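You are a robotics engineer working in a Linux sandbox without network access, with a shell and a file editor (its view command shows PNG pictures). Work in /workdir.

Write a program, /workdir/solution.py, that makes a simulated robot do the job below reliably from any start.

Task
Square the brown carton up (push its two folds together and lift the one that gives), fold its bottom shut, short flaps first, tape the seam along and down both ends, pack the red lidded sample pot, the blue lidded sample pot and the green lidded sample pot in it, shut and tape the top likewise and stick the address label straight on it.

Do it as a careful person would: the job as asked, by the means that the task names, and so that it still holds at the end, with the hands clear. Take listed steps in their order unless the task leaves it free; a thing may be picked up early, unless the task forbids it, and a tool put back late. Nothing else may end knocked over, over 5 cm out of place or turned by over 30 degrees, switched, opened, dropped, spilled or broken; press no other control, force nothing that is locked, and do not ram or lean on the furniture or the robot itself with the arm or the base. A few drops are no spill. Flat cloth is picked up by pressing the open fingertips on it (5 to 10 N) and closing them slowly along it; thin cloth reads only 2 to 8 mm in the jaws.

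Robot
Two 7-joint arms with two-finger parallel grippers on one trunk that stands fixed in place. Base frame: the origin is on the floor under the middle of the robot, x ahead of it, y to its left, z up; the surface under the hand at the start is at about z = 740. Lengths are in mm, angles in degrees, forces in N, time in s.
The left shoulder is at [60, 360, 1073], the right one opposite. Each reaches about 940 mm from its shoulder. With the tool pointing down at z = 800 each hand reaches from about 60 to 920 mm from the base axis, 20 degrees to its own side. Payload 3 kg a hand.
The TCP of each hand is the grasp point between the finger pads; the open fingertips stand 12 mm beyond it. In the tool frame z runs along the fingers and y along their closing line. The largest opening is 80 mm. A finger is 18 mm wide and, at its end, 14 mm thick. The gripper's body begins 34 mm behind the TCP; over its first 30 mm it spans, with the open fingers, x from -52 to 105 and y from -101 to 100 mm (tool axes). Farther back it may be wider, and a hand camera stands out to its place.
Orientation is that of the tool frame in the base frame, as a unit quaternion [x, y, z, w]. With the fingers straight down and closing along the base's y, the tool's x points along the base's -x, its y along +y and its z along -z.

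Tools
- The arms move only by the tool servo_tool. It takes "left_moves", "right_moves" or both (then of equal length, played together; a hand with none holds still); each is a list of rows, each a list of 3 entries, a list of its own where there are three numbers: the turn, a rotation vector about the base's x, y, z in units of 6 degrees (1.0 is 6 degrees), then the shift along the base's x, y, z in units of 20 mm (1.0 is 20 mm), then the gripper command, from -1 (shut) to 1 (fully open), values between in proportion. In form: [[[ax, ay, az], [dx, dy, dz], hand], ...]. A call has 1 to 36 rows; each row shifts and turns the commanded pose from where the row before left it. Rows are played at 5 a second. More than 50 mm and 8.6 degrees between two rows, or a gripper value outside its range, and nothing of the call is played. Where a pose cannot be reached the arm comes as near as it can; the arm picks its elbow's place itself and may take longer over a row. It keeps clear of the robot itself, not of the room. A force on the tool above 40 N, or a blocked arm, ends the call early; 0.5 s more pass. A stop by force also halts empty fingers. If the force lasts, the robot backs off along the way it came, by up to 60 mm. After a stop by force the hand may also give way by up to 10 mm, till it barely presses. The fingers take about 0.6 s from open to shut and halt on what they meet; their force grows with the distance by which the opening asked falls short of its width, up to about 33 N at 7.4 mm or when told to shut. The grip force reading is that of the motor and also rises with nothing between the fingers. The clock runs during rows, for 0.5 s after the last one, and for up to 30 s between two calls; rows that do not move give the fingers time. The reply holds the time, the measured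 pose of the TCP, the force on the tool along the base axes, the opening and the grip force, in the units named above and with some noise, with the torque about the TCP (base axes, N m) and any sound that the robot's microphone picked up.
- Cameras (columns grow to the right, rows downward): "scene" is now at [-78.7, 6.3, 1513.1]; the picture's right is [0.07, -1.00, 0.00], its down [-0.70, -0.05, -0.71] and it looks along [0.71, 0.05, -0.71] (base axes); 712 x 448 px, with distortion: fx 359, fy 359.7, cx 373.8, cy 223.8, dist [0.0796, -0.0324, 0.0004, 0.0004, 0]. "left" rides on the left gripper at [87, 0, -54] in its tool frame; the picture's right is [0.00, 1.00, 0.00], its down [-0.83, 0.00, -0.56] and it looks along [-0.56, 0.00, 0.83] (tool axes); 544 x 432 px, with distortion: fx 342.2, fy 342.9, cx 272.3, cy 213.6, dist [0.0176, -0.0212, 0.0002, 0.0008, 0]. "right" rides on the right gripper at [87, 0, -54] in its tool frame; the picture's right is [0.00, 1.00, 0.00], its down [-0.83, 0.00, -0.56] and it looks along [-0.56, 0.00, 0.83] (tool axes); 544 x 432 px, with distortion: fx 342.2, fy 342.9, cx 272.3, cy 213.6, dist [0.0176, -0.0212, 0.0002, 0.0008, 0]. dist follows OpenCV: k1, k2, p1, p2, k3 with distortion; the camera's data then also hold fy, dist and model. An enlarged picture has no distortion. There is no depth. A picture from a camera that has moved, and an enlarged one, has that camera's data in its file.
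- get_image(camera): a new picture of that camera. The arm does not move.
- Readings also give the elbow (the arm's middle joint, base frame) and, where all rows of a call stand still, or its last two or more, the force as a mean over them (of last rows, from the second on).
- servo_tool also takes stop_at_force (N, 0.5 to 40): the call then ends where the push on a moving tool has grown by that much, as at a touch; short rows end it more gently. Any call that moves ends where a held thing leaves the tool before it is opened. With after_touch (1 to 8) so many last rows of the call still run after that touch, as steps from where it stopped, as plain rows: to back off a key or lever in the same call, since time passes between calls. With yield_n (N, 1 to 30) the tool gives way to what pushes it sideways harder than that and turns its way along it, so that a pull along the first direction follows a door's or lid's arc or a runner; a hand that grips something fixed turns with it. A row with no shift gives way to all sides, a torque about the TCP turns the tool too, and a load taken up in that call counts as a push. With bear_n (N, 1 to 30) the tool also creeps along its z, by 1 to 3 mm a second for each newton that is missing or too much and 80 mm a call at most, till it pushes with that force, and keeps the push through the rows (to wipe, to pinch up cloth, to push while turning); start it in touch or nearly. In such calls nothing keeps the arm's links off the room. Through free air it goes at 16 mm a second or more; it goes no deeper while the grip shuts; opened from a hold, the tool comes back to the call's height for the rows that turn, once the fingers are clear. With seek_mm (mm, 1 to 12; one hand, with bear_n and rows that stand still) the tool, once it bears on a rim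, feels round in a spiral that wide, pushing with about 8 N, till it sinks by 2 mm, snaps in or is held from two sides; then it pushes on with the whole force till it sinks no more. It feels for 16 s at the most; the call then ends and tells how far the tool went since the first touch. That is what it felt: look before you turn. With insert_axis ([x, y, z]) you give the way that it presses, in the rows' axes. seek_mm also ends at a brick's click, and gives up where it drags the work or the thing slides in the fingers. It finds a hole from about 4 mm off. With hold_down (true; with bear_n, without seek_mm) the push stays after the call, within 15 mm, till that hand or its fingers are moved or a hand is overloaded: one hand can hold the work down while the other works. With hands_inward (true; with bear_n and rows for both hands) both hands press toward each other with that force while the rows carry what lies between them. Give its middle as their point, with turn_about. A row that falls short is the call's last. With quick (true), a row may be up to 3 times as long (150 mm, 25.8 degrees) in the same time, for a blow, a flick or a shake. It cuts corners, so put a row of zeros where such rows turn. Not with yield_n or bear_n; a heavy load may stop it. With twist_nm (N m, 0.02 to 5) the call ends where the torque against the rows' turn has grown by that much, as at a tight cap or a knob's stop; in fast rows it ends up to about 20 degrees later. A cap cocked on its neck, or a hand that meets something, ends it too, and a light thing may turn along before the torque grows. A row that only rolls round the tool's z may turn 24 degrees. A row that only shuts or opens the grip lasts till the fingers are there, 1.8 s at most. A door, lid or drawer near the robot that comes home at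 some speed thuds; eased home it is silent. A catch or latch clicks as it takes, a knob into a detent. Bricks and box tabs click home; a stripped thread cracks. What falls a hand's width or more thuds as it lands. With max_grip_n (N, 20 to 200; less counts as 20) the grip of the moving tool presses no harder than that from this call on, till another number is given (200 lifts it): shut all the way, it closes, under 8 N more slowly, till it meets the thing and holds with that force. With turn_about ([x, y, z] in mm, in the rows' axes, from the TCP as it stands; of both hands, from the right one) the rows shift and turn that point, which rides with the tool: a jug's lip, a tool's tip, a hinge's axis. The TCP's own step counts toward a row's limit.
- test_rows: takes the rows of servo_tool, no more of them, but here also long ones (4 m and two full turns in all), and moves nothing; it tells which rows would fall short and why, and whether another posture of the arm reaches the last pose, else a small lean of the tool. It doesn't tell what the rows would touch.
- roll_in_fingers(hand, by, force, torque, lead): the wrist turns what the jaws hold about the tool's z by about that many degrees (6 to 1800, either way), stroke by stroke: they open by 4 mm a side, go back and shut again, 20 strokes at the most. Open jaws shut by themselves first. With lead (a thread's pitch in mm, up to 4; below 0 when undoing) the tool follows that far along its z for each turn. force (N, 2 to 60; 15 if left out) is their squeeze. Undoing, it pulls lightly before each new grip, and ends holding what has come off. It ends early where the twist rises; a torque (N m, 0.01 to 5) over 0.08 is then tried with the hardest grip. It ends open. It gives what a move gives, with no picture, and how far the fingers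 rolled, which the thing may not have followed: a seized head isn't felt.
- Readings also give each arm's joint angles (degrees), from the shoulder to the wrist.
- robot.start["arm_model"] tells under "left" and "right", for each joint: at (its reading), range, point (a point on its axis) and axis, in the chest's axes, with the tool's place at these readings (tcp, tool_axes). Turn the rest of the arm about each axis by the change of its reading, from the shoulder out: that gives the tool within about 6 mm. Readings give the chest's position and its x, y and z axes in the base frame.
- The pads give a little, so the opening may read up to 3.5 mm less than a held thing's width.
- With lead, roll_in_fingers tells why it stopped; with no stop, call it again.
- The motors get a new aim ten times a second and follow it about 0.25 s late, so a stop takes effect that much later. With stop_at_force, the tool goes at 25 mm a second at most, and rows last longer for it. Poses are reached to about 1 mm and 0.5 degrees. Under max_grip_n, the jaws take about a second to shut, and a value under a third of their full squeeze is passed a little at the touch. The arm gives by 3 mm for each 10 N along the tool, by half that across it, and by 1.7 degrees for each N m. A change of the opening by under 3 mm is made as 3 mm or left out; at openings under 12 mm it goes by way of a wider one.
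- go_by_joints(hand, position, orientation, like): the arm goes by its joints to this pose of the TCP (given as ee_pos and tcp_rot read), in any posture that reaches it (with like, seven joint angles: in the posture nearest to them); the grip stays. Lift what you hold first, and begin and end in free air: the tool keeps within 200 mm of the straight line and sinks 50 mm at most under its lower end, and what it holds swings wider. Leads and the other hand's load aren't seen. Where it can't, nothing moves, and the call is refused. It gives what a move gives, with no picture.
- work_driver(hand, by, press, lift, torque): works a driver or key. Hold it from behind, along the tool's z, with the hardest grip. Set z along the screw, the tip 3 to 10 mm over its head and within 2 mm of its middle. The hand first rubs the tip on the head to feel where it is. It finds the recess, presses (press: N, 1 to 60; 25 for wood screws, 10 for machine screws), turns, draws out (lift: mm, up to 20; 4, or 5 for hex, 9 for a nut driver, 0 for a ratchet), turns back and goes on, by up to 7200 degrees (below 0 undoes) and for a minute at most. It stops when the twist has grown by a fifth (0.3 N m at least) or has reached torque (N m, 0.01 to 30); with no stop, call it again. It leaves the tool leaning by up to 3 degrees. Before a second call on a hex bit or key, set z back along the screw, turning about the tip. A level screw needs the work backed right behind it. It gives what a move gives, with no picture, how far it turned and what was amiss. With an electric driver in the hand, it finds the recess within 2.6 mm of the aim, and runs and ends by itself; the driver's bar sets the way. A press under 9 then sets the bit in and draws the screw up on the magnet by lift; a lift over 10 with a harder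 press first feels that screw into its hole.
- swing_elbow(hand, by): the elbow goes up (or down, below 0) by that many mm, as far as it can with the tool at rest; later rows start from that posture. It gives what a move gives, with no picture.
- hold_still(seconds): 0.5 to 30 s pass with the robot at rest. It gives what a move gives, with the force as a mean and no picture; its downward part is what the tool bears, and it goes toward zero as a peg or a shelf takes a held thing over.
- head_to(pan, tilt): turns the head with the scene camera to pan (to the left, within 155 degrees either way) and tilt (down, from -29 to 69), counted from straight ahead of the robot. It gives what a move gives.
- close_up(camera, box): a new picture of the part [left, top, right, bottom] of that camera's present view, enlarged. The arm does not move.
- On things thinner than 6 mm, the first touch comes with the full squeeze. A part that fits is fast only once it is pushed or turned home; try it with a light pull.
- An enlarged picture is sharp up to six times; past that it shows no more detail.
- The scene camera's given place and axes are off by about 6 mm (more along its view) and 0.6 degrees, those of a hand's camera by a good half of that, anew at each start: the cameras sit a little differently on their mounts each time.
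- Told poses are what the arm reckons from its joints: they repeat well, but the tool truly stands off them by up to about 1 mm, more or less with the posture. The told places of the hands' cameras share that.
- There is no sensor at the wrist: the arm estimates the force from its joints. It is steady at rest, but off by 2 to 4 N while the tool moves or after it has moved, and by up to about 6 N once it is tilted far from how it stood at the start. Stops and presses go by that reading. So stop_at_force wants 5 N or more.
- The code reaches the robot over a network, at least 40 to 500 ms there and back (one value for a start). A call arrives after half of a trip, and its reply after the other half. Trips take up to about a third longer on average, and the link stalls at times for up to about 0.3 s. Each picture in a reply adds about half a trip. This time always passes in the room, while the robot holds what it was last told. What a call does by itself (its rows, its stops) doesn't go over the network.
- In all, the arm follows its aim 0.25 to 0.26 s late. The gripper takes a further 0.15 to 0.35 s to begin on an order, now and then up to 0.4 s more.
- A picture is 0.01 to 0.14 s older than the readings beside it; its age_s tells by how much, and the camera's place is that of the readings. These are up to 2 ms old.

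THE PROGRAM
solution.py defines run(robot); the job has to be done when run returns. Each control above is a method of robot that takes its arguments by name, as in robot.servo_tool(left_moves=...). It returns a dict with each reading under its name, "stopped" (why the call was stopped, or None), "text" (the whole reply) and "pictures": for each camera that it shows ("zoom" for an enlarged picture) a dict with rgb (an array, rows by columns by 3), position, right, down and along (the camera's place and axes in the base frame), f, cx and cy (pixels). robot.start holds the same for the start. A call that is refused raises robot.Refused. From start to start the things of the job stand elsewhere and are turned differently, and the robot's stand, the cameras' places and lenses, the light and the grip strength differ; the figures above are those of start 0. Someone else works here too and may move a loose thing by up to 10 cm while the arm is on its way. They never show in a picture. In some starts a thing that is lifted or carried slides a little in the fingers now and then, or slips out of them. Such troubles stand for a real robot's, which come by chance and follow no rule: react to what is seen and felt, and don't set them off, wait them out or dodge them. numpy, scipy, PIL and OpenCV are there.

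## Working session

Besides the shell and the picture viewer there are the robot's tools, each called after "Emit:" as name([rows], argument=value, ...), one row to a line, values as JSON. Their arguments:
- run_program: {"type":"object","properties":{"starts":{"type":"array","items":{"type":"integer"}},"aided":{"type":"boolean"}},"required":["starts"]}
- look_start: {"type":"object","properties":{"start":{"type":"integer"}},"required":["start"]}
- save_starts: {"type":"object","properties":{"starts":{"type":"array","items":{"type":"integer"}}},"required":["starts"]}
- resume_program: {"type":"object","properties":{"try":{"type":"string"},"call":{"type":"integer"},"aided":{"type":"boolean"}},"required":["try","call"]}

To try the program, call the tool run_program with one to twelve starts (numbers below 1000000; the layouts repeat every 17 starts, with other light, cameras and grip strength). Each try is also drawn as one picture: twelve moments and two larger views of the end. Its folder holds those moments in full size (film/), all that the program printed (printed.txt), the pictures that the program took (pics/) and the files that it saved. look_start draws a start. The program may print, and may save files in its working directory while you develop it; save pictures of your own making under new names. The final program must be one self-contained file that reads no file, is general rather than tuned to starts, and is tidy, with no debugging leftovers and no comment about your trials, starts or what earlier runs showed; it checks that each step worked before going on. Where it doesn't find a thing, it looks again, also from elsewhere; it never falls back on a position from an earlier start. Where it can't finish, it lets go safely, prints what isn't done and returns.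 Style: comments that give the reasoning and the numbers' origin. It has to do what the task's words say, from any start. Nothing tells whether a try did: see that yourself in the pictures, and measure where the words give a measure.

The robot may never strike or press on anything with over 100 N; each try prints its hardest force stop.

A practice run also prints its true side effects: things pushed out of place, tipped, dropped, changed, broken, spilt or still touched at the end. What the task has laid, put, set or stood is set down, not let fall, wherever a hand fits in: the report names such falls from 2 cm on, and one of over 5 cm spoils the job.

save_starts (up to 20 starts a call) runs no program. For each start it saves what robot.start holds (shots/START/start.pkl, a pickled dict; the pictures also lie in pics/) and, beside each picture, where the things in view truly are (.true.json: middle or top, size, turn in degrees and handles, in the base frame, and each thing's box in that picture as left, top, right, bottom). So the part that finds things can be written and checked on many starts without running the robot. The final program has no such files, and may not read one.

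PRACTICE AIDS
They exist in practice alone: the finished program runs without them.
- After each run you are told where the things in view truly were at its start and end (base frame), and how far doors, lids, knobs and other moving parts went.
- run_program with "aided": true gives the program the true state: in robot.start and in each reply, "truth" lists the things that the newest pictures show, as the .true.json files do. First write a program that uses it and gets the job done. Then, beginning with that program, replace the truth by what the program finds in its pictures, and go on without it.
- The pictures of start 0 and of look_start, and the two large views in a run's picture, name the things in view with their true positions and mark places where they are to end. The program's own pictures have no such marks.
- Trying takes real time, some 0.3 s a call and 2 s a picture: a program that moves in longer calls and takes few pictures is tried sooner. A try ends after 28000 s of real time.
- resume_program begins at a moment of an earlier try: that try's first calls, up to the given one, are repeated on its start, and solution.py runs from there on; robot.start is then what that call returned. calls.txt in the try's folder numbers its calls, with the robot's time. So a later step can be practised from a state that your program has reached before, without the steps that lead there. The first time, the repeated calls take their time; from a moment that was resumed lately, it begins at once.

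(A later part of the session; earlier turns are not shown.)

Emit:
run_program(starts=[17,18,19,21,22,24], aided=true)

```text
start 17: the program ran to its end; ended at 787 s after 376 calls; force stops 0; side effects: none; picture: runs/095_start17/film.png
truly, at the start (base frame, mm): brown carton middle [676.0, 52.0, 742.0], turned -86.0 degrees; red lidded sample pot middle [581.0, -239.0, 770.0], turned -89.0 degrees; brown carton inside top [626.0, 49.0, 813.0], turned -86.0 degrees; blue lidded sample pot middle [661.0, -238.0, 770.0], turned -89.0 degrees; green lidded sample pot middle [741.0, -236.0, 770.0], turned -89.0 degrees; address label middle [678.0, 265.0, 823.0], turned -79.0 degrees; brown carton left bottom flap middle [587.0, 77.0, 748.0], turned to 0.0 degrees (shut 90.0, open 0.0); brown carton front bottom flap middle [585.0, 46.0, 742.0], turned to 0.0 degrees (shut 90.0, open 0.0); brown carton left wall middle [674.0, 82.0, 748.0], turned to 2.0 degrees (shut 90.0, open 0.0); label feeder middle [711.0, 271.0, 785.0], turned -79.0 degrees; label board middle [695.0, 268.0, 744.0], turned -79.0 degrees; brown carton left top flap middle [761.0, 88.0, 748.0], turned to 0.0 degrees (shut 90.0, open 0.0); brown carton back bottom flap middle [594.0, -93.0, 751.0], turned to 0.0 degrees (shut 90.0, open 0.0); brown carton front top flap middle [767.0, 59.0, 742.0], turned to 0.0 degrees (shut 90.0, open 0.0); brown carton right bottom flap middle [600.0, -123.0, 744.0], turned to -0.0 degrees (shut 90.0, open 0.0); brown carton back wall middle [685.0, -87.0, 751.0], turned to 178.0 degrees (shut 90.0, open 0.0)
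truly, at the end (base frame, mm): brown carton middle [657.0, -93.0, 797.0], turned 177.0 degrees; address label middle [657.0, 9.0, 855.0], turned -93.0 degrees; red tape gun middle [699.0, -361.0, 778.0], turned 0.0 degrees; label feeder middle [712.0, 271.0, 785.0], turned -79.0 degrees; sample board middle [708.0, -322.0, 745.0], turned -89.0 degrees; brown carton front top flap middle [659.0, -57.0, 853.0], turned to 90.2 degrees (shut 90.0, open 0.0); label board middle [696.0, 268.0, 744.0], turned -79.0 degrees; brown carton right top flap middle [591.0, -16.0, 849.0], turned to 89.9 degrees (shut 90.0, open 0.0); brown carton left top flap middle [723.0, -26.0, 849.0], turned to 89.9 degrees (shut 90.0, open 0.0); brown carton right wall middle [555.0, -16.0, 797.0], turned to 87.3 degrees (shut 90.0, open 0.0); brown carton back top flap middle [656.0, 15.0, 853.0], turned to 90.2 degrees (shut 90.0, open 0.0); brown carton back wall middle [657.0, 51.0, 797.0], turned to 92.7 degrees (shut 90.0, open 0.0)
truly, parts that move: brown carton left bottom flap turns from 90 (shut) to 0 (open) degrees: 0 at the start, 0 to 172 on the way, 89.7 at the end; brown carton front bottom flap turns from 90 (shut) to 0 (open) degrees: 0 at the start, 0 to 90.3 on the way, 90 at the end; brown carton left wall turns from 90 (shut) to 0 (open) degrees: 2 at the start, 2 to 135 on the way, 87.3 at the end; brown carton left top flap turns from 90 (shut) to 0 (open) degrees: 0 at the start, -108 to 134.7 on the way, 89.9 at the end; brown carton back bottom flap turns from 90 (shut) to 0 (open) degrees: 0 at the start, 0 to 90.4 on the way, 90 at the end; brown carton front top flap turns from 90 (shut) to 0 (open) degrees: 0 at the start, -122.8 to 90.3 on the way, 90.2 at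 the end; brown carton right bottom flap turns from 90 (shut) to 0 (open) degrees: -0 at the start, -0 to 172 on the way, 89.7 at the end; brown carton back wall turns from 90 (shut) to 0 (open) degrees: 178 at the start, 45 to 178 on the way, 92.7 at the end
! STOP 192 ('pick', 915) stopped in row 4 (right hand): the held thing left the tool; the comma [560.1, 380.3, 1079.6] [-0.2, -1.8, 0.4] [0.08, -0.2, 0.11] [17.4, -8.9, -19.0, 127.0, -3.3, 61.4, -0.1] [95.1, 377.2, 1396.8] [581.8, -243.0, 863.9] [-0.3, -1.7, -0.4] [0.22, 0.1, -0.16] [17.2, 19.6, -0.3, 125.1, -27.9, 45.0, -51.4] [235.9, -306.0, 1343.1]
Trying again: the red pot is not in the hand.
! gone tape gun [ 606.3 -378.4 -2. ] err [-3.7 3.6 -3. ] q 0.26 d 2.8
The label lies 0 degrees off the line of the carton.
Done.

start 18: the program ran to its end; ended at 730 s after 300 calls; force stops 0; side effects: none; picture: runs/095_start18/film.png
truly, at the start (base frame, mm): brown carton middle [714.0, 65.0, 742.0], turned -94.0 degrees; red lidded sample pot middle [594.0, -214.0, 770.0], turned -96.0 degrees; brown carton inside top [665.0, 68.0, 813.0], turned -94.0 degrees; blue lidded sample pot middle [673.0, -222.0, 770.0], turned -96.0 degrees; green lidded sample pot middle [752.0, -230.0, 770.0], turned -96.0 degrees; address label middle [689.0, 310.0, 823.0], turned -83.0 degrees; brown carton right bottom flap middle [615.0, -99.0, 744.0], turned to -0.0 degrees (shut 90.0, open 0.0); red tape gun middle [698.0, -350.0, 777.0], turned -6.0 degrees; brown carton back bottom flap middle [613.0, -68.0, 751.0], turned to 0.0 degrees (shut 90.0, open 0.0); sample board middle [709.0, -311.0, 744.0], turned -96.0 degrees; brown carton left bottom flap middle [629.0, 101.0, 748.0], turned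 to 0.0 degrees (shut 90.0, open 0.0); brown carton front bottom flap middle [623.0, 71.0, 742.0], turned to 0.0 degrees (shut 90.0, open 0.0); brown carton right wall middle [702.0, -105.0, 744.0], turned to 2.0 degrees (shut 90.0, open 0.0); brown carton back wall middle [704.0, -75.0, 751.0], turned to 178.0 degrees (shut 90.0, open 0.0); label feeder middle [722.0, 314.0, 785.0], turned -83.0 degrees; brown carton left wall middle [716.0, 95.0, 748.0], turned to 2.0 degrees (shut 90.0, open 0.0)
truly, at the end (base frame, mm): brown carton middle [606.0, -66.0, 866.0], turned -2.0 degrees; red lidded sample pot middle [594.0, -214.0, 770.0], turned -96.0 degrees; brown carton inside top [608.0, 5.0, 916.0], turned -2.0 degrees; blue lidded sample pot middle [672.0, -223.0, 770.0], turned -96.0 degrees; green lidded sample pot middle [748.0, -230.0, 770.0], turned -96.0 degrees; address label middle [689.0, 310.0, 823.0], turned -83.0 degrees; brown carton front bottom flap middle [607.0, -31.0, 922.0], turned to 90.1 degrees (shut 90.0, open 0.0); label feeder middle [722.0, 314.0, 785.0], turned -83.0 degrees; red tape gun middle [709.0, -340.0, 777.0], turned -6.0 degrees; sample board middle [709.0, -312.0, 744.0], turned -96.0 degrees; label board middle [706.0, 312.0, 744.0], turned -83.0 degrees; brown carton left bottom flap middle [545.0, 6.0, 918.0], turned to 90.8 degrees (shut 90.0, open 0.0); brown carton back wall middle [617.0, 77.0, 866.0], turned to 92.8 degrees (shut 90.0, open 0.0); brown carton back bottom flap middle [616.0, 41.0, 922.0], turned to 90.3 degrees (shut 90.0, open 0.0); brown carton right bottom flap middle [678.0, 5.0, 918.0], turned to 90.7 degrees (shut 90.0, open 0.0); brown carton left wall middle [510.0, 8.0, 866.0], turned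 to 87.2 degrees (shut 90.0, open 0.0)
truly, parts that move: brown carton right bottom flap turns from 90 (shut) to 0 (open) degrees: -0 at the start, -0 to 172 on the way, 90.7 at the end; brown carton back bottom flap turns from 90 (shut) to 0 (open) degrees: 0 at the start, 0 to 90.4 on the way, 90.3 at the end; brown carton left bottom flap turns from 90 (shut) to 0 (open) degrees: 0 at the start, 0 to 172 on the way, 90.8 at the end; brown carton front bottom flap turns from 90 (shut) to 0 (open) degrees: 0 at the start, -0.1 to 90.4 on the way, 90.1 at the end; brown carton right wall turns from 90 (shut) to 0 (open) degrees: 2 at the start, 2 to 135 on the way, 87.2 at the end; brown carton back wall turns from 90 (shut) to 0 (open) degrees: 178 at the start, 45 to 178 on the way, 92.8 at the end; brown carton left wall turns from 90 (shut) to 0 (open) degrees: 2 at the start, 2 to 135 on the way, 87.2 at the end; brown carton right top flap turns from 90 (shut) to 0 (open) degrees: -0 at the start, -0 to -0 on the way, -0 at the end
!   slid gun lifted [-1.   0.1 12.5] y 0 21.9 FL [ 0.8 -1.8 15.1] [603.0, -66.0, 866.0]
!   slid gun aside [-1.3  0.5 17.5] y 0 21.9 FL [-1.  -1.1 16.9] [603.0, -66.0, 866.0]
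!   slid gun mid [-5.2  0.8 15.9] y 1 22.1 FL [-3.5 -3.5 18.9] [604.0, -66.0, 866.0]
Trying again: the tape does not run from wall to wall in one piece.
!  look hold_seam flaps [607.7 4.3 -0.7 87.1 90. 90. 70.3 90. ] err [ -2.3 0.3 1. -0.6 -0.8 -1. -20. -0.2] <<< q 0.41
Trying again: the tape does not run from wall to wall in one piece.
!  look hold_seam flaps [609.5 4.7 -0.7 86.6 90. 90. 90. 72.1] err [ -1.5 0.2 0.7 -0.8 -0.7 -0.9 -0.3 -18.1] <<< q 0.44
FAILED 5 (Failed(Failed('the tape does not run from wall to wall in one piece')), [814, 47])

start 19: the program ran to its end; ended at 807 s after 360 calls; force stops 0; side effects: none; picture: runs/095_start19/film.png
truly, at the start (base frame, mm): brown carton middle [674.0, 77.0, 742.0], turned -83.0 degrees; red lidded sample pot middle [582.0, -216.0, 770.0], turned -93.0 degrees; brown carton inside top [624.0, 71.0, 813.0], turned -83.0 degrees; blue lidded sample pot middle [662.0, -220.0, 770.0], turned -93.0 degrees; green lidded sample pot middle [741.0, -224.0, 770.0], turned -93.0 degrees; address label middle [712.0, 337.0, 823.0], turned -101.0 degrees; red tape gun middle [694.0, -347.0, 777.0], turned -3.0 degrees; sample board middle [703.0, -308.0, 744.0], turned -93.0 degrees; brown carton right bottom flap middle [607.0, -102.0, 744.0], turned to -0.0 degrees (shut 90.0, open 0.0); brown carton back bottom flap middle [600.0, -73.0, 751.0], turned to 0.0 degrees (shut 90.0, open 0.0); brown carton right wall middle [694.0, -92.0, 744.0], turned to 2.0 degrees (shut 90.0, open 0.0); brown carton back wall middle [690.0, -62.0, 751.0], turned to 178.0 degrees (shut 90.0, open 0.0); label feeder middle [745.0, 331.0, 785.0], turned -101.0 degrees; brown carton left bottom flap middle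 [583.0, 97.0, 748.0], turned to 0.0 degrees (shut 90.0, open 0.0); label board middle [729.0, 334.0, 744.0], turned -101.0 degrees; brown carton left wall middle [670.0, 107.0, 748.0], turned to 2.0 degrees (shut 90.0, open 0.0)
truly, at the end (base frame, mm): brown carton middle [648.0, -68.0, 797.0], turned 171.0 degrees; address label middle [659.0, 33.0, 855.0], turned -99.0 degrees; red tape gun middle [688.0, -349.0, 777.0], turned -4.0 degrees; label feeder middle [744.0, 331.0, 785.0], turned -101.0 degrees; sample board middle [702.0, -308.0, 744.0], turned -93.0 degrees; label board middle [729.0, 334.0, 744.0], turned -101.0 degrees; brown carton front top flap middle [654.0, -33.0, 853.0], turned to 90.2 degrees (shut 90.0, open 0.0); brown carton right top flap middle [591.0, 15.0, 849.0], turned to 89.9 degrees (shut 90.0, open 0.0); brown carton back top flap middle [659.0, 40.0, 853.0], turned to 90.2 degrees (shut 90.0, open 0.0); brown carton left top flap middle [721.0, -8.0, 849.0], turned to 89.9 degrees (shut 90.0, open 0.0); brown carton back wall middle [664.0, 75.0, 797.0], turned to 92.8 degrees (shut 90.0, open 0.0)
truly, parts that move: brown carton right bottom flap turns from 90 (shut) to 0 (open) degrees: -0 at the start, -0 to 172 on the way, 89.7 at the end; brown carton back bottom flap turns from 90 (shut) to 0 (open) degrees: 0 at the start, 0 to 90.4 on the way, 90 at the end; brown carton right wall turns from 90 (shut) to 0 (open) degrees: 2 at the start, 2 to 135 on the way, 87.2 at the end; brown carton back wall turns from 90 (shut) to 0 (open) degrees: 178 at the start, 45 to 178 on the way, 92.8 at the end; brown carton left bottom flap turns from 90 (shut) to 0 (open) degrees: 0 at the start, 0 to 172 on the way, 89.7 at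 the end; brown carton left wall turns from 90 (shut) to 0 (open) degrees: 2 at the start, 2 to 135 on the way, 87.2 at the end; brown carton front bottom flap turns from 90 (shut) to 0 (open) degrees: 0 at the start, 0 to 90.4 on the way, 90 at the end; brown carton left top flap turns from 90 (shut) to 0 (open) degrees: 0 at the start, -107.8 to 135.9 on the way, 89.9 at the end
!   slid pot held [-10.8  -0.5  21.5] 22 46.8
!   slid pot held [-10.6  -0.7  19.6] 17 46.8
The label lies 0 degrees off the line of the carton.
Done.

start 21: the program ran to its end; ended at 882 s after 359 calls; force stops 0; side effects: blue lidded sample pot was let fall 2 cm into its place; picture: runs/095_start21/film.png
truly, at the start (base frame, mm): brown carton middle [710.0, 177.0, 742.0], turned -90.0 degrees; red lidded sample pot middle [577.0, -132.0, 770.0], turned -89.0 degrees; brown carton inside top [660.0, 176.0, 813.0], turned -90.0 degrees; blue lidded sample pot middle [657.0, -130.0, 770.0], turned -89.0 degrees; green lidded sample pot middle [737.0, -129.0, 770.0], turned -89.0 degrees; address label middle [690.0, 437.0, 823.0], turned -89.0 degrees; red tape gun middle [698.0, -254.0, 777.0], turned 1.0 degrees; brown carton left bottom flap middle [622.0, 206.0, 748.0], turned to 0.0 degrees (shut 90.0, open 0.0); sample board middle [704.0, -214.0, 744.0], turned -89.0 degrees; brown carton right bottom flap middle [623.0, 6.0, 744.0], turned to -0.0 degrees (shut 90.0, open 0.0); brown carton front bottom flap middle [619.0, 176.0, 742.0], turned to 0.0 degrees (shut 90.0, open 0.0); brown carton back bottom flap middle [619.0, 36.0, 751.0], turned to 0.0 degrees (shut 90.0, open 0.0); brown carton left wall middle [710.0, 207.0, 748.0], turned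 to 2.0 degrees (shut 90.0, open 0.0); brown carton right wall middle [711.0, 6.0, 744.0], turned to 2.0 degrees (shut 90.0, open 0.0); brown carton back wall middle [711.0, 37.0, 751.0], turned to 178.0 degrees (shut 90.0, open 0.0); label feeder middle [723.0, 438.0, 785.0], turned -89.0 degrees
truly, at the end (base frame, mm): brown carton middle [646.0, 26.0, 797.0], turned 168.0 degrees; address label middle [660.0, 127.0, 855.0], turned -103.0 degrees; label feeder middle [723.0, 438.0, 785.0], turned -89.0 degrees; brown carton back top flap middle [663.0, 133.0, 853.0], turned to 90.3 degrees (shut 90.0, open 0.0); red tape gun middle [697.0, -254.0, 777.0], turned 0.0 degrees; brown carton right top flap middle [595.0, 113.0, 849.0], turned to 89.9 degrees (shut 90.0, open 0.0); brown carton back wall middle [671.0, 168.0, 797.0], turned to 92.7 degrees (shut 90.0, open 0.0); label board middle [707.0, 437.0, 744.0], turned -89.0 degrees; sample board middle [704.0, -214.0, 744.0], turned -89.0 degrees; brown carton right wall middle [559.0, 119.0, 797.0], turned to 87.3 degrees (shut 90.0, open 0.0); brown carton front top flap middle [654.0, 61.0, 853.0], turned to 90.2 degrees (shut 90.0, open 0.0); brown carton left top flap middle [723.0, 81.0, 849.0], turned to 89.9 degrees (shut 90.0, open 0.0)
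truly, parts that move: brown carton left bottom flap turns from 90 (shut) to 0 (open) degrees: 0 at the start, 0 to 172 on the way, 89.7 at the end; brown carton right bottom flap turns from 90 (shut) to 0 (open) degrees: -0 at the start, -0 to 172 on the way, 89.7 at the end; brown carton front bottom flap turns from 90 (shut) to 0 (open) degrees: 0 at the start, -0.1 to 90.4 on the way, 90 at the end; brown carton back bottom flap turns from 90 (shut) to 0 (open) degrees: 0 at the start, 0 to 90.4 on the way, 90 at the end; brown carton left wall turns from 90 (shut) to 0 (open) degrees: 2 at the start, 2 to 135 on the way, 87.3 at the end; brown carton right wall turns from 90 (shut) to 0 (open) degrees: 2 at the start, 2 to 135 on the way, 87.3 at the end; brown carton back wall turns from 90 (shut) to 0 (open) degrees: 178 at the start, 45 to 178 on the way, 92.7 at the end; brown carton left top flap turns from 90 (shut) to 0 (open) degrees: 0 at the start, -107.3 to 137.9 on the way, 89.9 at the end
!  look turn_over end [649.9 84.2 -2.5 89.7] err [ 0.4 -4.8 -0.2 -0.3] <<< q 0.41
The label lies 0 degrees off the line of the carton.
Done.

start 22: the program ran to its end; ended at 860 s after 366 calls; force stops 0; side effects: none; picture: runs/095_start22/film.png
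truly, at the start (base frame, mm): brown carton middle [716.0, 56.0, 742.0], turned -89.0 degrees; red lidded sample pot middle [574.0, -235.0, 770.0], turned -88.0 degrees; brown carton inside top [667.0, 55.0, 813.0], turned -89.0 degrees; blue lidded sample pot middle [653.0, -232.0, 770.0], turned -88.0 degrees; green lidded sample pot middle [733.0, -229.0, 770.0], turned -88.0 degrees; address label middle [649.0, 270.0, 823.0], turned -73.0 degrees; label feeder middle [681.0, 279.0, 785.0], turned -73.0 degrees; red tape gun middle [696.0, -355.0, 777.0], turned 2.0 degrees; sample board middle [702.0, -315.0, 744.0], turned -88.0 degrees; brown carton right bottom flap middle [631.0, -116.0, 744.0], turned to -0.0 degrees (shut 90.0, open 0.0); label board middle [665.0, 275.0, 744.0], turned -73.0 degrees; brown carton back bottom flap middle [627.0, -86.0, 751.0], turned to 0.0 degrees (shut 90.0, open 0.0); brown carton left bottom flap middle [629.0, 84.0, 748.0], turned to 0.0 degrees (shut 90.0, open 0.0); brown carton front bottom flap middle [625.0, 54.0, 742.0], turned to 0.0 degrees (shut 90.0, open 0.0); brown carton right wall middle [719.0, -115.0, 744.0], turned to 2.0 degrees (shut 90.0, open 0.0); brown carton left wall middle [716.0, 86.0, 748.0], turned to 2.0 degrees (shut 90.0, open 0.0)
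truly, at the end (base frame, mm): brown carton middle [657.0, -86.0, 797.0], turned 177.0 degrees; address label middle [656.0, 19.0, 855.0], turned -93.0 degrees; label feeder middle [682.0, 279.0, 785.0], turned -73.0 degrees; red tape gun middle [696.0, -354.0, 778.0], turned 2.0 degrees; sample board middle [702.0, -316.0, 745.0], turned -88.0 degrees; label board middle [667.0, 275.0, 744.0], turned -73.0 degrees; brown carton front top flap middle [659.0, -50.0, 853.0], turned to 90.2 degrees (shut 90.0, open 0.0); brown carton right top flap middle [591.0, -9.0, 849.0], turned to 89.9 degrees (shut 90.0, open 0.0); brown carton left top flap middle [723.0, -19.0, 849.0], turned to 89.9 degrees (shut 90.0, open 0.0); brown carton right wall middle [556.0, -8.0, 797.0], turned to 87.2 degrees (shut 90.0, open 0.0); brown carton back top flap middle [656.0, 22.0, 853.0], turned to 90.2 degrees (shut 90.0, open 0.0); brown carton back wall middle [658.0, 58.0, 797.0], turned to 92.8 degrees (shut 90.0, open 0.0); brown carton front bottom flap middle [659.0, -50.0, 742.0], turned to 90.0 degrees (shut 90.0, open 0.0)
truly, parts that move: brown carton right bottom flap turns from 90 (shut) to 0 (open) degrees: -0 at the start, -0 to 172 on the way, 89.7 at the end; brown carton back bottom flap turns from 90 (shut) to 0 (open) degrees: 0 at the start, 0 to 90.4 on the way, 90 at the end; brown carton left bottom flap turns from 90 (shut) to 0 (open) degrees: 0 at the start, 0 to 172 on the way, 89.7 at the end; brown carton front bottom flap turns from 90 (shut) to 0 (open) degrees: 0 at the start, -0.2 to 90.4 on the way, 90 at the end; brown carton right wall turns from 90 (shut) to 0 (open) degrees: 2 at the start, 2 to 135 on the way, 87.2 at the end; brown carton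 left wall turns from 90 (shut) to 0 (open) degrees: 2 at the start, 2 to 135 on the way, 87.2 at the end; brown carton back wall turns from 90 (shut) to 0 (open) degrees: 178 at the start, 45 to 178 on the way, 92.8 at the end; brown carton left top flap turns from 90 (shut) to 0 (open) degrees: 0 at the start, -107.2 to 137.4 on the way, 89.9 at the end
!  look turn_over end [652.3 -18.2 -2.9 89.9] err [-0.2 -4.2 -0. -0.1] <<< q 0.39
! not found approach red pot [ 587.1 -281.5 0. ] err [-8.9 11.5 0. ] <<< q 0.05 best 0.37
The label lies 0 degrees off the line of the carton.
Done.

start 24: the program ran to its end; ended at 762 s after 361 calls; force stops 0; side effects: none; picture: runs/095_start24/film.png
truly, at the start (base frame, mm): brown carton middle [726.0, 122.0, 742.0], turned -110.0 degrees; red lidded sample pot middle [592.0, -167.0, 770.0], turned -96.0 degrees; brown carton inside top [680.0, 138.0, 813.0], turned -110.0 degrees; blue lidded sample pot middle [672.0, -174.0, 770.0], turned -96.0 degrees; green lidded sample pot middle [751.0, -182.0, 770.0], turned -96.0 degrees; address label middle [698.0, 365.0, 823.0], turned -72.0 degrees; brown carton left bottom flap middle [654.0, 180.0, 748.0], turned to 0.0 degrees (shut 90.0, open 0.0); label feeder middle [729.0, 375.0, 785.0], turned -72.0 degrees; brown carton front bottom flap middle [640.0, 152.0, 742.0], turned to 0.0 degrees (shut 90.0, open 0.0); label board middle [714.0, 370.0, 744.0], turned -72.0 degrees; brown carton left wall middle [736.0, 150.0, 748.0], turned to 2.0 degrees (shut 90.0, open 0.0); red tape gun middle [698.0, -302.0, 777.0], turned -5.0 degrees; sample board middle [708.0, -263.0, 744.0], turned -96.0 degrees; brown carton right wall middle [669.0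, -39.0, 744.0], turned to 2.0 degrees (shut 90.0, open 0.0); brown carton right bottom flap middle [587.0, -9.0, 744.0], turned to -0.0 degrees (shut 90.0, open 0.0); brown carton back bottom flap middle [593.0, 21.0, 751.0], turned to 0.0 degrees (shut 90.0, open 0.0)
truly, at the end (base frame, mm): brown carton middle [648.0, -14.0, 797.0], turned 169.0 degrees; address label middle [662.0, 84.0, 855.0], turned -101.0 degrees; red tape gun middle [684.0, -302.0, 777.0], turned -6.0 degrees; label feeder middle [730.0, 375.0, 785.0], turned -72.0 degrees; label board middle [715.0, 370.0, 744.0], turned -72.0 degrees; sample board middle [708.0, -264.0, 744.0], turned -96.0 degrees; brown carton back top flap middle [662.0, 93.0, 853.0], turned to 90.3 degrees (shut 90.0, open 0.0); brown carton right top flap middle [594.0, 71.0, 849.0], turned to 89.9 degrees (shut 90.0, open 0.0); brown carton back wall middle [669.0, 129.0, 797.0], turned to 92.8 degrees (shut 90.0, open 0.0); brown carton right wall middle [559.0, 77.0, 797.0], turned to 87.2 degrees (shut 90.0, open 0.0); brown carton front top flap middle [655.0, 21.0, 853.0], turned to 90.2 degrees (shut 90.0, open 0.0); brown carton left top flap middle [724.0, 43.0, 849.0], turned to 89.9 degrees (shut 90.0, open 0.0)
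truly, parts that move: brown carton left bottom flap turns from 90 (shut) to 0 (open) degrees: 0 at the start, 0 to 172 on the way, 89.7 at the end; brown carton front bottom flap turns from 90 (shut) to 0 (open) degrees: 0 at the start, 0 to 90.4 on the way, 90 at the end; brown carton left wall turns from 90 (shut) to 0 (open) degrees: 2 at the start, 2 to 135 on the way, 87.2 at the end; brown carton right wall turns from 90 (shut) to 0 (open) degrees: 2 at the start, 2 to 135 on the way, 87.2 at the end; brown carton right bottom flap turns from 90 (shut) to 0 (open) degrees: -0 at the start, -0 to 172 on the way, 89.7 at the end; brown carton back bottom flap turns from 90 (shut) to 0 (open) degrees: 0 at the start, 0 to 90.4 on the way, 90 at the end; brown carton back wall turns from 90 (shut) to 0 (open) degrees: 178 at the start, 45 to 178 on the way, 92.8 at the end; brown carton right top flap turns from 90 (shut) to 0 (open) degrees: -0 at the start, -108.4 to 137.1 on the way, 89.9 at the end
The label lies 0 degrees off the line of the carton.
Done.
```

```bash
cd /workdir && ls && wc -l src/*.py && cat runs/095_start18/log.txt | cut -c1-220 | sed -n 1,200p
```

```text
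card.py
cfg.json
data.py
dry.py
edge.py
ex.py
exp.py
fit.py
fit2.py
fit3.py
fit4.py
kin.py
lay.py
lg
lib.py
lk.py
lk2.py
lm
ln
mk
mont.py
pics
room.py
room2.py
rp
runs
s2.py
scan.py
shots
solution.py
src
src_v1
start0
sub.py
t1.py
t10.py
t2.py
t3.py
t4.py
t5.py
t6.py
t7.py
t8.py
t9.py
tails.py
tik.py
v
vars.txt
vis.py
  234 src/a_base.py
  511 src/b_eyes.py
  842 src/c_job.py
  185 src/dev.py
 1772 total
0 find the things [call 0 t0]
   find everywhere tape gun [ 601.1 -358. -5.9] err [-1.9 -0. 0.1] q 0.75 best 1.02
   find everywhere red pot [ 591.6 -214.9 0. ] err [-2.4 -0.9 0. ] q 0.71 best 1.07
   find everywhere blue pot [ 671. -222.8 0. ] err [-2. -0.8 0. ] q 0.66 best 1.10
   find everywhere green pot [ 749.7 -230.9 0. ] err [-2.3 -0.9 0. ] q 0.70 best 1.14
   fmax 2 3 
1 square the carton [call 16 t19]
   still side [712.9 65.7 -93.8 2. ] err [-1.1 0.7 -0.1 0. ] q 0.47 d 1.5
   look slide_flat side [577.1 87.4 -90.1 2. ] err [-0.9 -0.6 -0.1 0. ] q 0.44
   near limit ('sweep', 1046) right [42.6, 16.8, -13.5, 125.4, 6.1, 38.5, 115.3]
   look push_folds side [577.5 37.4 -90.3 35. ] err [-1.5 -0.6 -0. -0.1] q 0.42
   look overfold side [577.7 -12.6 -90.5 81.6] err [-1.3 0.4 0. 0. ] q 0.49
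   fmax 32 34 
2 stand the carton bottom up [call 58 t120]
   joints left [-93.2, 32.6, 128.0, 123.8, -23.4, 65.7, -10.9] -> [23.9, -18.0, -0.2, 124.6, 7.2, 62.4, -33.9] off [-0.3 -0.5 -0.1] 7.3s 
   look stand_up flaps [601.7 7.5 89.1 90.7 0.1 0.6 -0.5 0.2] err [-0.8 -0.3 -0.1 0.2 0.1 0.6 -0.6 0.2] q 0.38
   fmax 6 11 
3 fold the short bottom flaps [call 69 t155]
   look fold_bottom_ends flaps [601.9 9.1 90.1 88.8 90. 90. -0.7 -0.2] err [-0.4 -0.4 -0. 0.1 -1.3 -1. -0.8 -0.2] q 0.39
   fmax 9 7 
4 turn the seam toward the robot [call 78 t172]
   near limit ('turn_lengthwise', 1183) right [93.3, 21.0, -60.0, 110.5, 20.9, 60.3, 114.1]
   look turn_lengthwise flaps [607.6 9.7 -3.9 87. 90. 90. -0.8 0.4] err [-1.2 -0.7 -0.1 -0.4 -0.9 -1.2 -0.8 0.5] q 0.43
   fmax 1 3 
5 shut and tape the bottom [call 89 t196]
   look hold_seam flaps [607.9 8.3 -3.9 87.3 90. 90. 44.3 90. ] err [-1.6 -0.1 -0.1 0.3 -0.9 -1.2 0.3 1. ] q 0.47
   look hold_seam flaps [606.8 5.1 -1.2 87.2 90. 90. 90. 90. ] err [-1.7 -0.2 0.5 -0.1 -0.9 -1.2 -0.4 -0.4] q 0.53
   joints right [33.5, -9.9, -28.7, 126.7, -5.1, 62.0, 7.7] -> [2.0, -8.4, 1.5, 126.8, 0.0, 61.4, 3.3] off [0.1 0.5 0.6] 1.9s 
   find approach tape gun [ 602.5 -357.8 -5.9] err [-0.5 0.2 0.1] q 0.84 best 0.67
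   still tape gun [ 604.9 -357.6 -5.8] err [1.9 0.4 0.2] q 0.84 d 2.4
!   slid gun lifted [-1.   0.1 12.5] y 0 21.9 FL [ 0.8 -1.8 15.1] [603.0, -66.0, 866.0]
!   slid gun aside [-1.3  0.5 17.5] y 0 21.9 FL [-1.  -1.1 16.9] [603.0, -66.0, 866.0]
   in hand held [-1.2 -2.8 17.2] q 0.58
    gun mid [-2.6  0.9 16.6] y 1 22.1 FL [-0.2 -1.7 16.2] [603.0, -66.0, 866.0]
   heard 138 ('lay_strip', 1429)  snap
   heard 140 ('lay_strip', 1437)  snap, rip
!   slid gun mid [-5.2  0.8 15.9] y 1 22.1 FL [-3.5 -3.5 18.9] [604.0, -66.0, 866.0]
    gun end [-7.2  1.9 15.6] y 0 21.9 FL [-4.1 -3.4 19.7] [604.0, -66.0, 866.0]
   heard 149 ('return_gun', 1390)  snap
Trying again: the tape does not run from wall to wall in one piece.
   look attempt flaps [608. 5.5 -1.3 87. 90. 90. 90. 90. ] err [-1.6 -0.2 0.4 -0.3 -0.8 -1.1 -0.3 -0.2] q 0.38
   look hold_seam flaps [607.9 5.8 -1.5 86.9 90. 90. 90. 90. ] err [-2.1 0.1 0.2 -0.8 -0.8 -1.1 -0.3 -0.2] q 0.38
!  look hold_seam flaps [607.7 4.3 -0.7 87.1 90. 90. 70.3 90. ] err [ -2.3 0.3 1. -0.6 -0.8 -1. -20. -0.2] <<< q 0.41
   find approach tape gun [ 611.1 -356.5 -6.2] err [-0.9 0.5 -0.2] q 0.84 best 0.59
   still tape gun [ 613.5 -356.7 -6.1] err [ 1.5 0.3 -0.1] q 0.86 d 2.4
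!   slid gun lifted [-1.6  0.   8.6] y -0 21.9 FL [-1.  -0.2 15.7] [605.0, -68.0, 866.0]
!   slid gun aside [-1.7  0.6 15.1] y -1 21.9 FL [-0.2 -0.7 15.1] [605.0, -68.0, 866.0]
   in hand held [-2. -0.9 15.7] q 0.57
    gun mid [-3.  -0.5 15.1] y 1 22.1 FL [ 0.1 -0.8 14.7] [605.0, -68.0, 866.0]
   heard 208 ('lay_strip', 1429)  snap
   heard 210 ('lay_strip', 1437)  snap, rip
    gun mid [-4.5  0.3 14.7] y 1 22.1 FL [-4.2 -2.4 19.6] [605.0, -66.0, 866.0]
!   slid gun end [-6.8  0.6 14.3] y 0 21.9 FL [-3.5 -2.3 19.4] [606.0, -66.0, 866.0]
   heard 219 ('return_gun', 1390)  snap
Trying again: the tape does not run from wall to wall in one piece.
   look attempt flaps [609.5 5.5 -1.4 86.8 90. 90. 90. 90. ] err [-1.5 -0.1 0.2 -0.8 -0.7 -0.9 -0.3 -0.1] q 0.39
   look hold_seam flaps [609.2 5.9 -1.4 86.6 90. 90. 90. 90. ] err [-1.8 -0.1 0.3 -1.2 -0.7 -0.9 -0.3 -0.2] q 0.38
!  look hold_seam flaps [609.5 4.7 -0.7 86.6 90. 90. 90. 72.1] err [ -1.5 0.2 0.7 -0.8 -0.7 -0.9 -0.3 -18.1] <<< q 0.44
   find approach tape gun [ 614.4 -352.9 -6.6] err [-0.6 0.1 0.4] q 0.84 best 0.61
   still tape gun [ 616.6 -352.8 -6.5] err [1.6 0.2 0.5] q 0.79 d 2.2
!   slid gun lifted [-2.4 -1.1  4.9] y -0 21.9 FL [-0.7 -0.2 15.5] [606.0, -67.0, 866.0]
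!   slid gun aside [-3.3 -0.7 13.1] y -0 21.9 FL [ 0.5 -0.8 14.6] [606.0, -67.0, 866.0]
   in hand held [-4. -3.3 14. ] q 0.57
    gun mid [-3.9 -0.6 12.6] y 1 22.1 FL [ 0.5 -0.6 16.5] [606.0, -67.0, 866.0]
   heard 278 ('lay_strip', 1429)  snap
   heard 280 ('lay_strip', 1437)  snap, rip
    gun mid [-5.9  0.1 12.5] y 1 22.4 FL [-4.  -1.9 21.6] [606.0, -67.0, 866.0]
!   slid gun end [-8.4  0.2 12.8] y 0 21.9 FL [-3.9 -2.3 21.5] [606.0, -67.0, 866.0]
   heard 289 ('return_gun', 1390)  snap
   joints left [45.4, -11.9, -45.4, 126.7, -9.8, 62.1, 5.4] -> [-1.1, -8.4, -1.1, 127.0, -0.3, 61.3, -2.1] off [-0.2 -0.1 -0.3] 2.3s 
   joints right [-31.9, -9.4, 34.0, 126.0, 6.0, 62.6, -0.7] -> [1.8, -8.3, 1.6, 126.7, 0.3, 61.6, 3.2] off [-0.3  0.5  0.4] 1.8s 
FAILED 5 (Failed(Failed('the tape does not run from wall to wall in one piece')), [814, 47])
```

```bash
cd /workdir && cat src/a_base.py
```

```text
"""Squares a flat carton, tapes its bottom, packs three pots, tapes its top and labels it.

Lengths are in mm, angles in degrees, forces in N.
"""
from collections import namedtuple
from dataclasses import dataclass, replace
from itertools import product

import cv2
import numpy as np
from scipy.spatial.transform import Rotation

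X, Y, Z = np.eye(3)
SIDE = {'left': 1, 'right': -1}      # sign of y on each hand's own side

TABLE = 740.0
BOARD_TOP = TABLE + 8

# The carton, as measured: inside length and width, card thickness, flap height, and the distance
# of the flaps' creases from the middle of the walls (the short flaps fold in under the long ones).
LENGTH, WIDTH, CARD, FLAP = 200.0, 140.0, 3.5, 70.0
LONG_CREASE, SHORT_CREASE = 55.5, 51.75
HALF_L, HALF_W = (LENGTH + CARD) / 2, (WIDTH + CARD) / 2      # from the axis to the creases
CREASE_Z = {'flaps': TABLE + 71 + 2 * LONG_CREASE, 'bottom': TABLE + CARD / 2 + 2 * LONG_CREASE}
FLAT_LEFT, FLAT_RIGHT = -101.0, 241.0     # the flat carton's folds, from the middle of its lower wall

POT_RADIUS, POT_HEIGHT = 24.0, 43.0
HANDLE_HEIGHT = 29.0                      # of the middle of the tape gun's handle where it lies
FEEDER_TOP = BOARD_TOP + 75
LABEL_LENGTH, LABEL_WIDTH = 100.0, 76.0

# The gripper: the fingertips stand TIP beyond the TCP and are 2 * FINGER wide and THICK thick.
TIP, FINGER, THICK = 12.5, 9.0, 14.0
CAMERA_AT = np.array([87.0, 0, -54])


class Failed(Exception):
    """A step did not go as planned."""


class OutOfReach(Failed):
    """A joint came to its end on the way."""


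def require(condition, trouble):
    if not condition:
        raise Failed(trouble)


# ---------------------------------------------------------------------------------------- geometry

def vec(*values):
    return np.array(values, float)


def unit(v):
    return np.asarray(v, float) / np.linalg.norm(v)


def cosd(angle):
    return np.cos(np.radians(angle))


def sind(angle):
    return np.sin(np.radians(angle))


def rot(axis, angle):
    return Rotation.from_rotvec(np.radians(angle) * axis).as_matrix()


def turn_of(R):
    """Rotation vector in degrees."""
    return np.degrees(Rotation.from_matrix(R).as_rotvec())


def nearest(angle, wanted, period):
    """The angle, changed by whole periods to lie as near as it can to the wanted one."""
    return wanted + (angle - wanted + period / 2) % period - period / 2


def steps(first, last, step):
    return np.linspace(first, last, max(2, int(np.ceil(abs(last - first) / step)) + 1))


def down(camera):
    """Fingers straight down, with the hand camera (the tool's x) on the given level side."""
    return np.column_stack([camera, np.cross(-Z, camera), -Z])


def leaning(side, angle, camera):
    """As down(), with the wrist leaning to the left (side 1) or right (side -1)."""
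    return rot(X, -side * angle) @ down(camera)


DOWN = down(-X)

# A waypoint of the TCP; what is left out stays as it was.
Pose = namedtuple('Pose', 'p R gap', defaults=(None, None, None))


class Frame:
    """Axes that stand on the table, turned by yaw about the vertical."""

    def __init__(self, origin, yaw):
        self.origin, self.R = np.asarray(origin, float), rot(Z, yaw)

    def point(self, x, y, z):
        return self.origin + self.R @ vec(x, y, z)

    def local(self, point):
        return self.R.T @ (point - self.origin)

    def tips(self, at, R, gap, x=0.0, y=0.0):
        """The pose that brings the point (x, y) of the fingertips' plane to a place in this frame."""
        R = self.R @ R
        return Pose(self.point(*at) - R @ vec(x, y, TIP), R, gap)


def shifted(pose, by):
    return pose._replace(p=pose.p + by)


# -------------------------------------------------------------------------------------------- arms

class Arms:
    """Moves the hands through waypoints and keeps track of what they were last told."""

    def __init__(self, robot):
        self.robot = robot
        self.read = robot.start
        self.sounds = []
        self.aim = {hand: Pose(self.place(hand), self.attitude(hand), 80.0) for hand in SIDE}

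    def place(self, hand):
        return np.array(self.read[hand + '_ee_pos'], float)

    def attitude(self, hand):
        return Rotation.from_quat(self.read[hand + '_tcp_rot']).as_matrix()

    def force(self, hand):
        return np.array(self.read[hand + '_force'], float)

    def torque(self, hand):
        return np.array(self.read[hand + '_wrist_torque'], float)

    def gap(self, hand):
        return self.read[hand + '_finger_gap']

    def call(self, tool, **arguments):
        self.read = getattr(self.robot, tool)(**arguments)
        for line in self.read['text'].split('\n'):
            if line.startswith('heard:'):
                self.sounds += [sound.strip() for sound in line[6:].split(',')]
        return self.read

    def adopt(self, hand):
        """Takes the measured pose for the commanded one, as the robot does after a stop."""
        self.aim[hand] = Pose(self.place(hand), self.attitude(hand), self.aim[hand].gap)

    def reached(self, hand, pose, first, last):
        """How far the hand has come on a path: the value for which pose(value) is nearest to it."""
        return min(steps(first, last, 1), key=lambda value: np.linalg.norm(pose(value).p - self.place(hand)))

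    def go_by_joints(self, hand, pose, like):
        """Takes the hand through free air to a pose, in the posture nearest to the given joint angles."""
        reply = self.call('go_by_joints', hand=hand, position=pose.p.tolist(), like=list(like),
                          orientation=Rotation.from_matrix(pose.R).as_quat().tolist())
        self.aim[hand] = pose._replace(gap=self.aim[hand].gap)
        if np.linalg.norm(self.place(hand) - pose.p) > 2.5:
            self.adopt(hand)
        require(not reply['stopped'], reply['stopped'])

    def unwind(self, hand, limit):
        """Near the shoulder, the arm's first and third joints wind up against each other till one of
        them is at its end. Past the limit they are turned back, which needs free air round the hand."""
        joints = self.read[hand + '_joint angles']
        if max(abs(joints[0]), abs(joints[2])) > limit:
            self.go_by_joints(hand, self.aim[hand], [0, 0, 0, joints[3], 0, 60, joints[6]])

    def move(self, step=40, turn=8, may_stop=False, **arguments):
        """Plays left= and/or right= (a Pose or a list of them) in rows of at most step mm and turn
        degrees. Returns whether the robot stopped early, which is an error unless may_stop is set."""
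        paths = {hand: arguments.pop(hand) for hand in SIDE if hand in arguments}
        paths = {hand: [path] if isinstance(path, Pose) else path for hand, path in paths.items()}
        aim, rows = dict(self.aim), {hand: [] for hand in paths}
        for index in range(max(map(len, paths.values()))):
            goals = {}
            for hand, path in paths.items():
                given = path[index] if index < len(path) else Pose()
                goals[hand] = Pose(*(old if new is None else new for old, new in zip(aim[hand], given)))
            count = max(self._rows_needed(aim[hand], goals[hand], step, turn) for hand in paths)
            for hand in paths:
                rows[hand] += self._rows(aim[hand], goals[hand], count)
            aim.update(goals)
        for first in range(0, max(map(len, rows.values())), 36):
            batch = {hand + '_moves': rows[hand][first:first + 36] for hand in paths}
            reply = self.call('servo_tool', **batch, **arguments)
            short = 'short by' in reply['text']
            if reply['stopped'] or short:
                self.aim = aim
                for hand in SIDE if reply['stopped'] else paths:      # a stop also slackens the other hand
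                    self.adopt(hand)
                if not reply['stopped']:
                    raise OutOfReach('a pose was out of reach')
                require(may_stop, reply['stopped'])
                return True
        self.aim = aim
        return False

    def both(self, pose, values, **arguments):
        """Moves both hands through pose(side, value) for each of the values."""
        paths = {hand: [pose(side, *np.atleast_1d(value)) for value in values] for hand, side in SIDE.items()}
        return self.move(**paths, **arguments)

    def nudge(self, hand, by, **arguments):
        return self.move(**{hand: shifted(self.aim[hand], by)}, **arguments)

    @staticmethod
    def _rows_needed(start, goal, step, turn):
        angle = np.linalg.norm(turn_of(goal.R @ DOWN.T) - turn_of(start.R @ DOWN.T))
        return max(1, int(np.ceil(max(np.linalg.norm(goal.p - start.p) / step, angle / turn) - 1e-6)))

    @staticmethod
    def _rows(start, goal, count):
        # Attitudes are blended as turns away from DOWN, so the wrist always rolls through the middle
        # of its range and never the other way round into its stop.
        turns = np.linspace(turn_of(start.R @ DOWN.T), turn_of(goal.R @ DOWN.T), count + 1)
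        attitudes = Rotation.from_rotvec(np.radians(turns))
        turns = np.degrees((attitudes[1:] * attitudes[:-1].inv()).as_rotvec())
        shift = (goal.p - start.p) / count
        return [[(turn / 6).tolist(), (shift / 20).tolist(), goal.gap / 40 - 1] for turn in turns]
```

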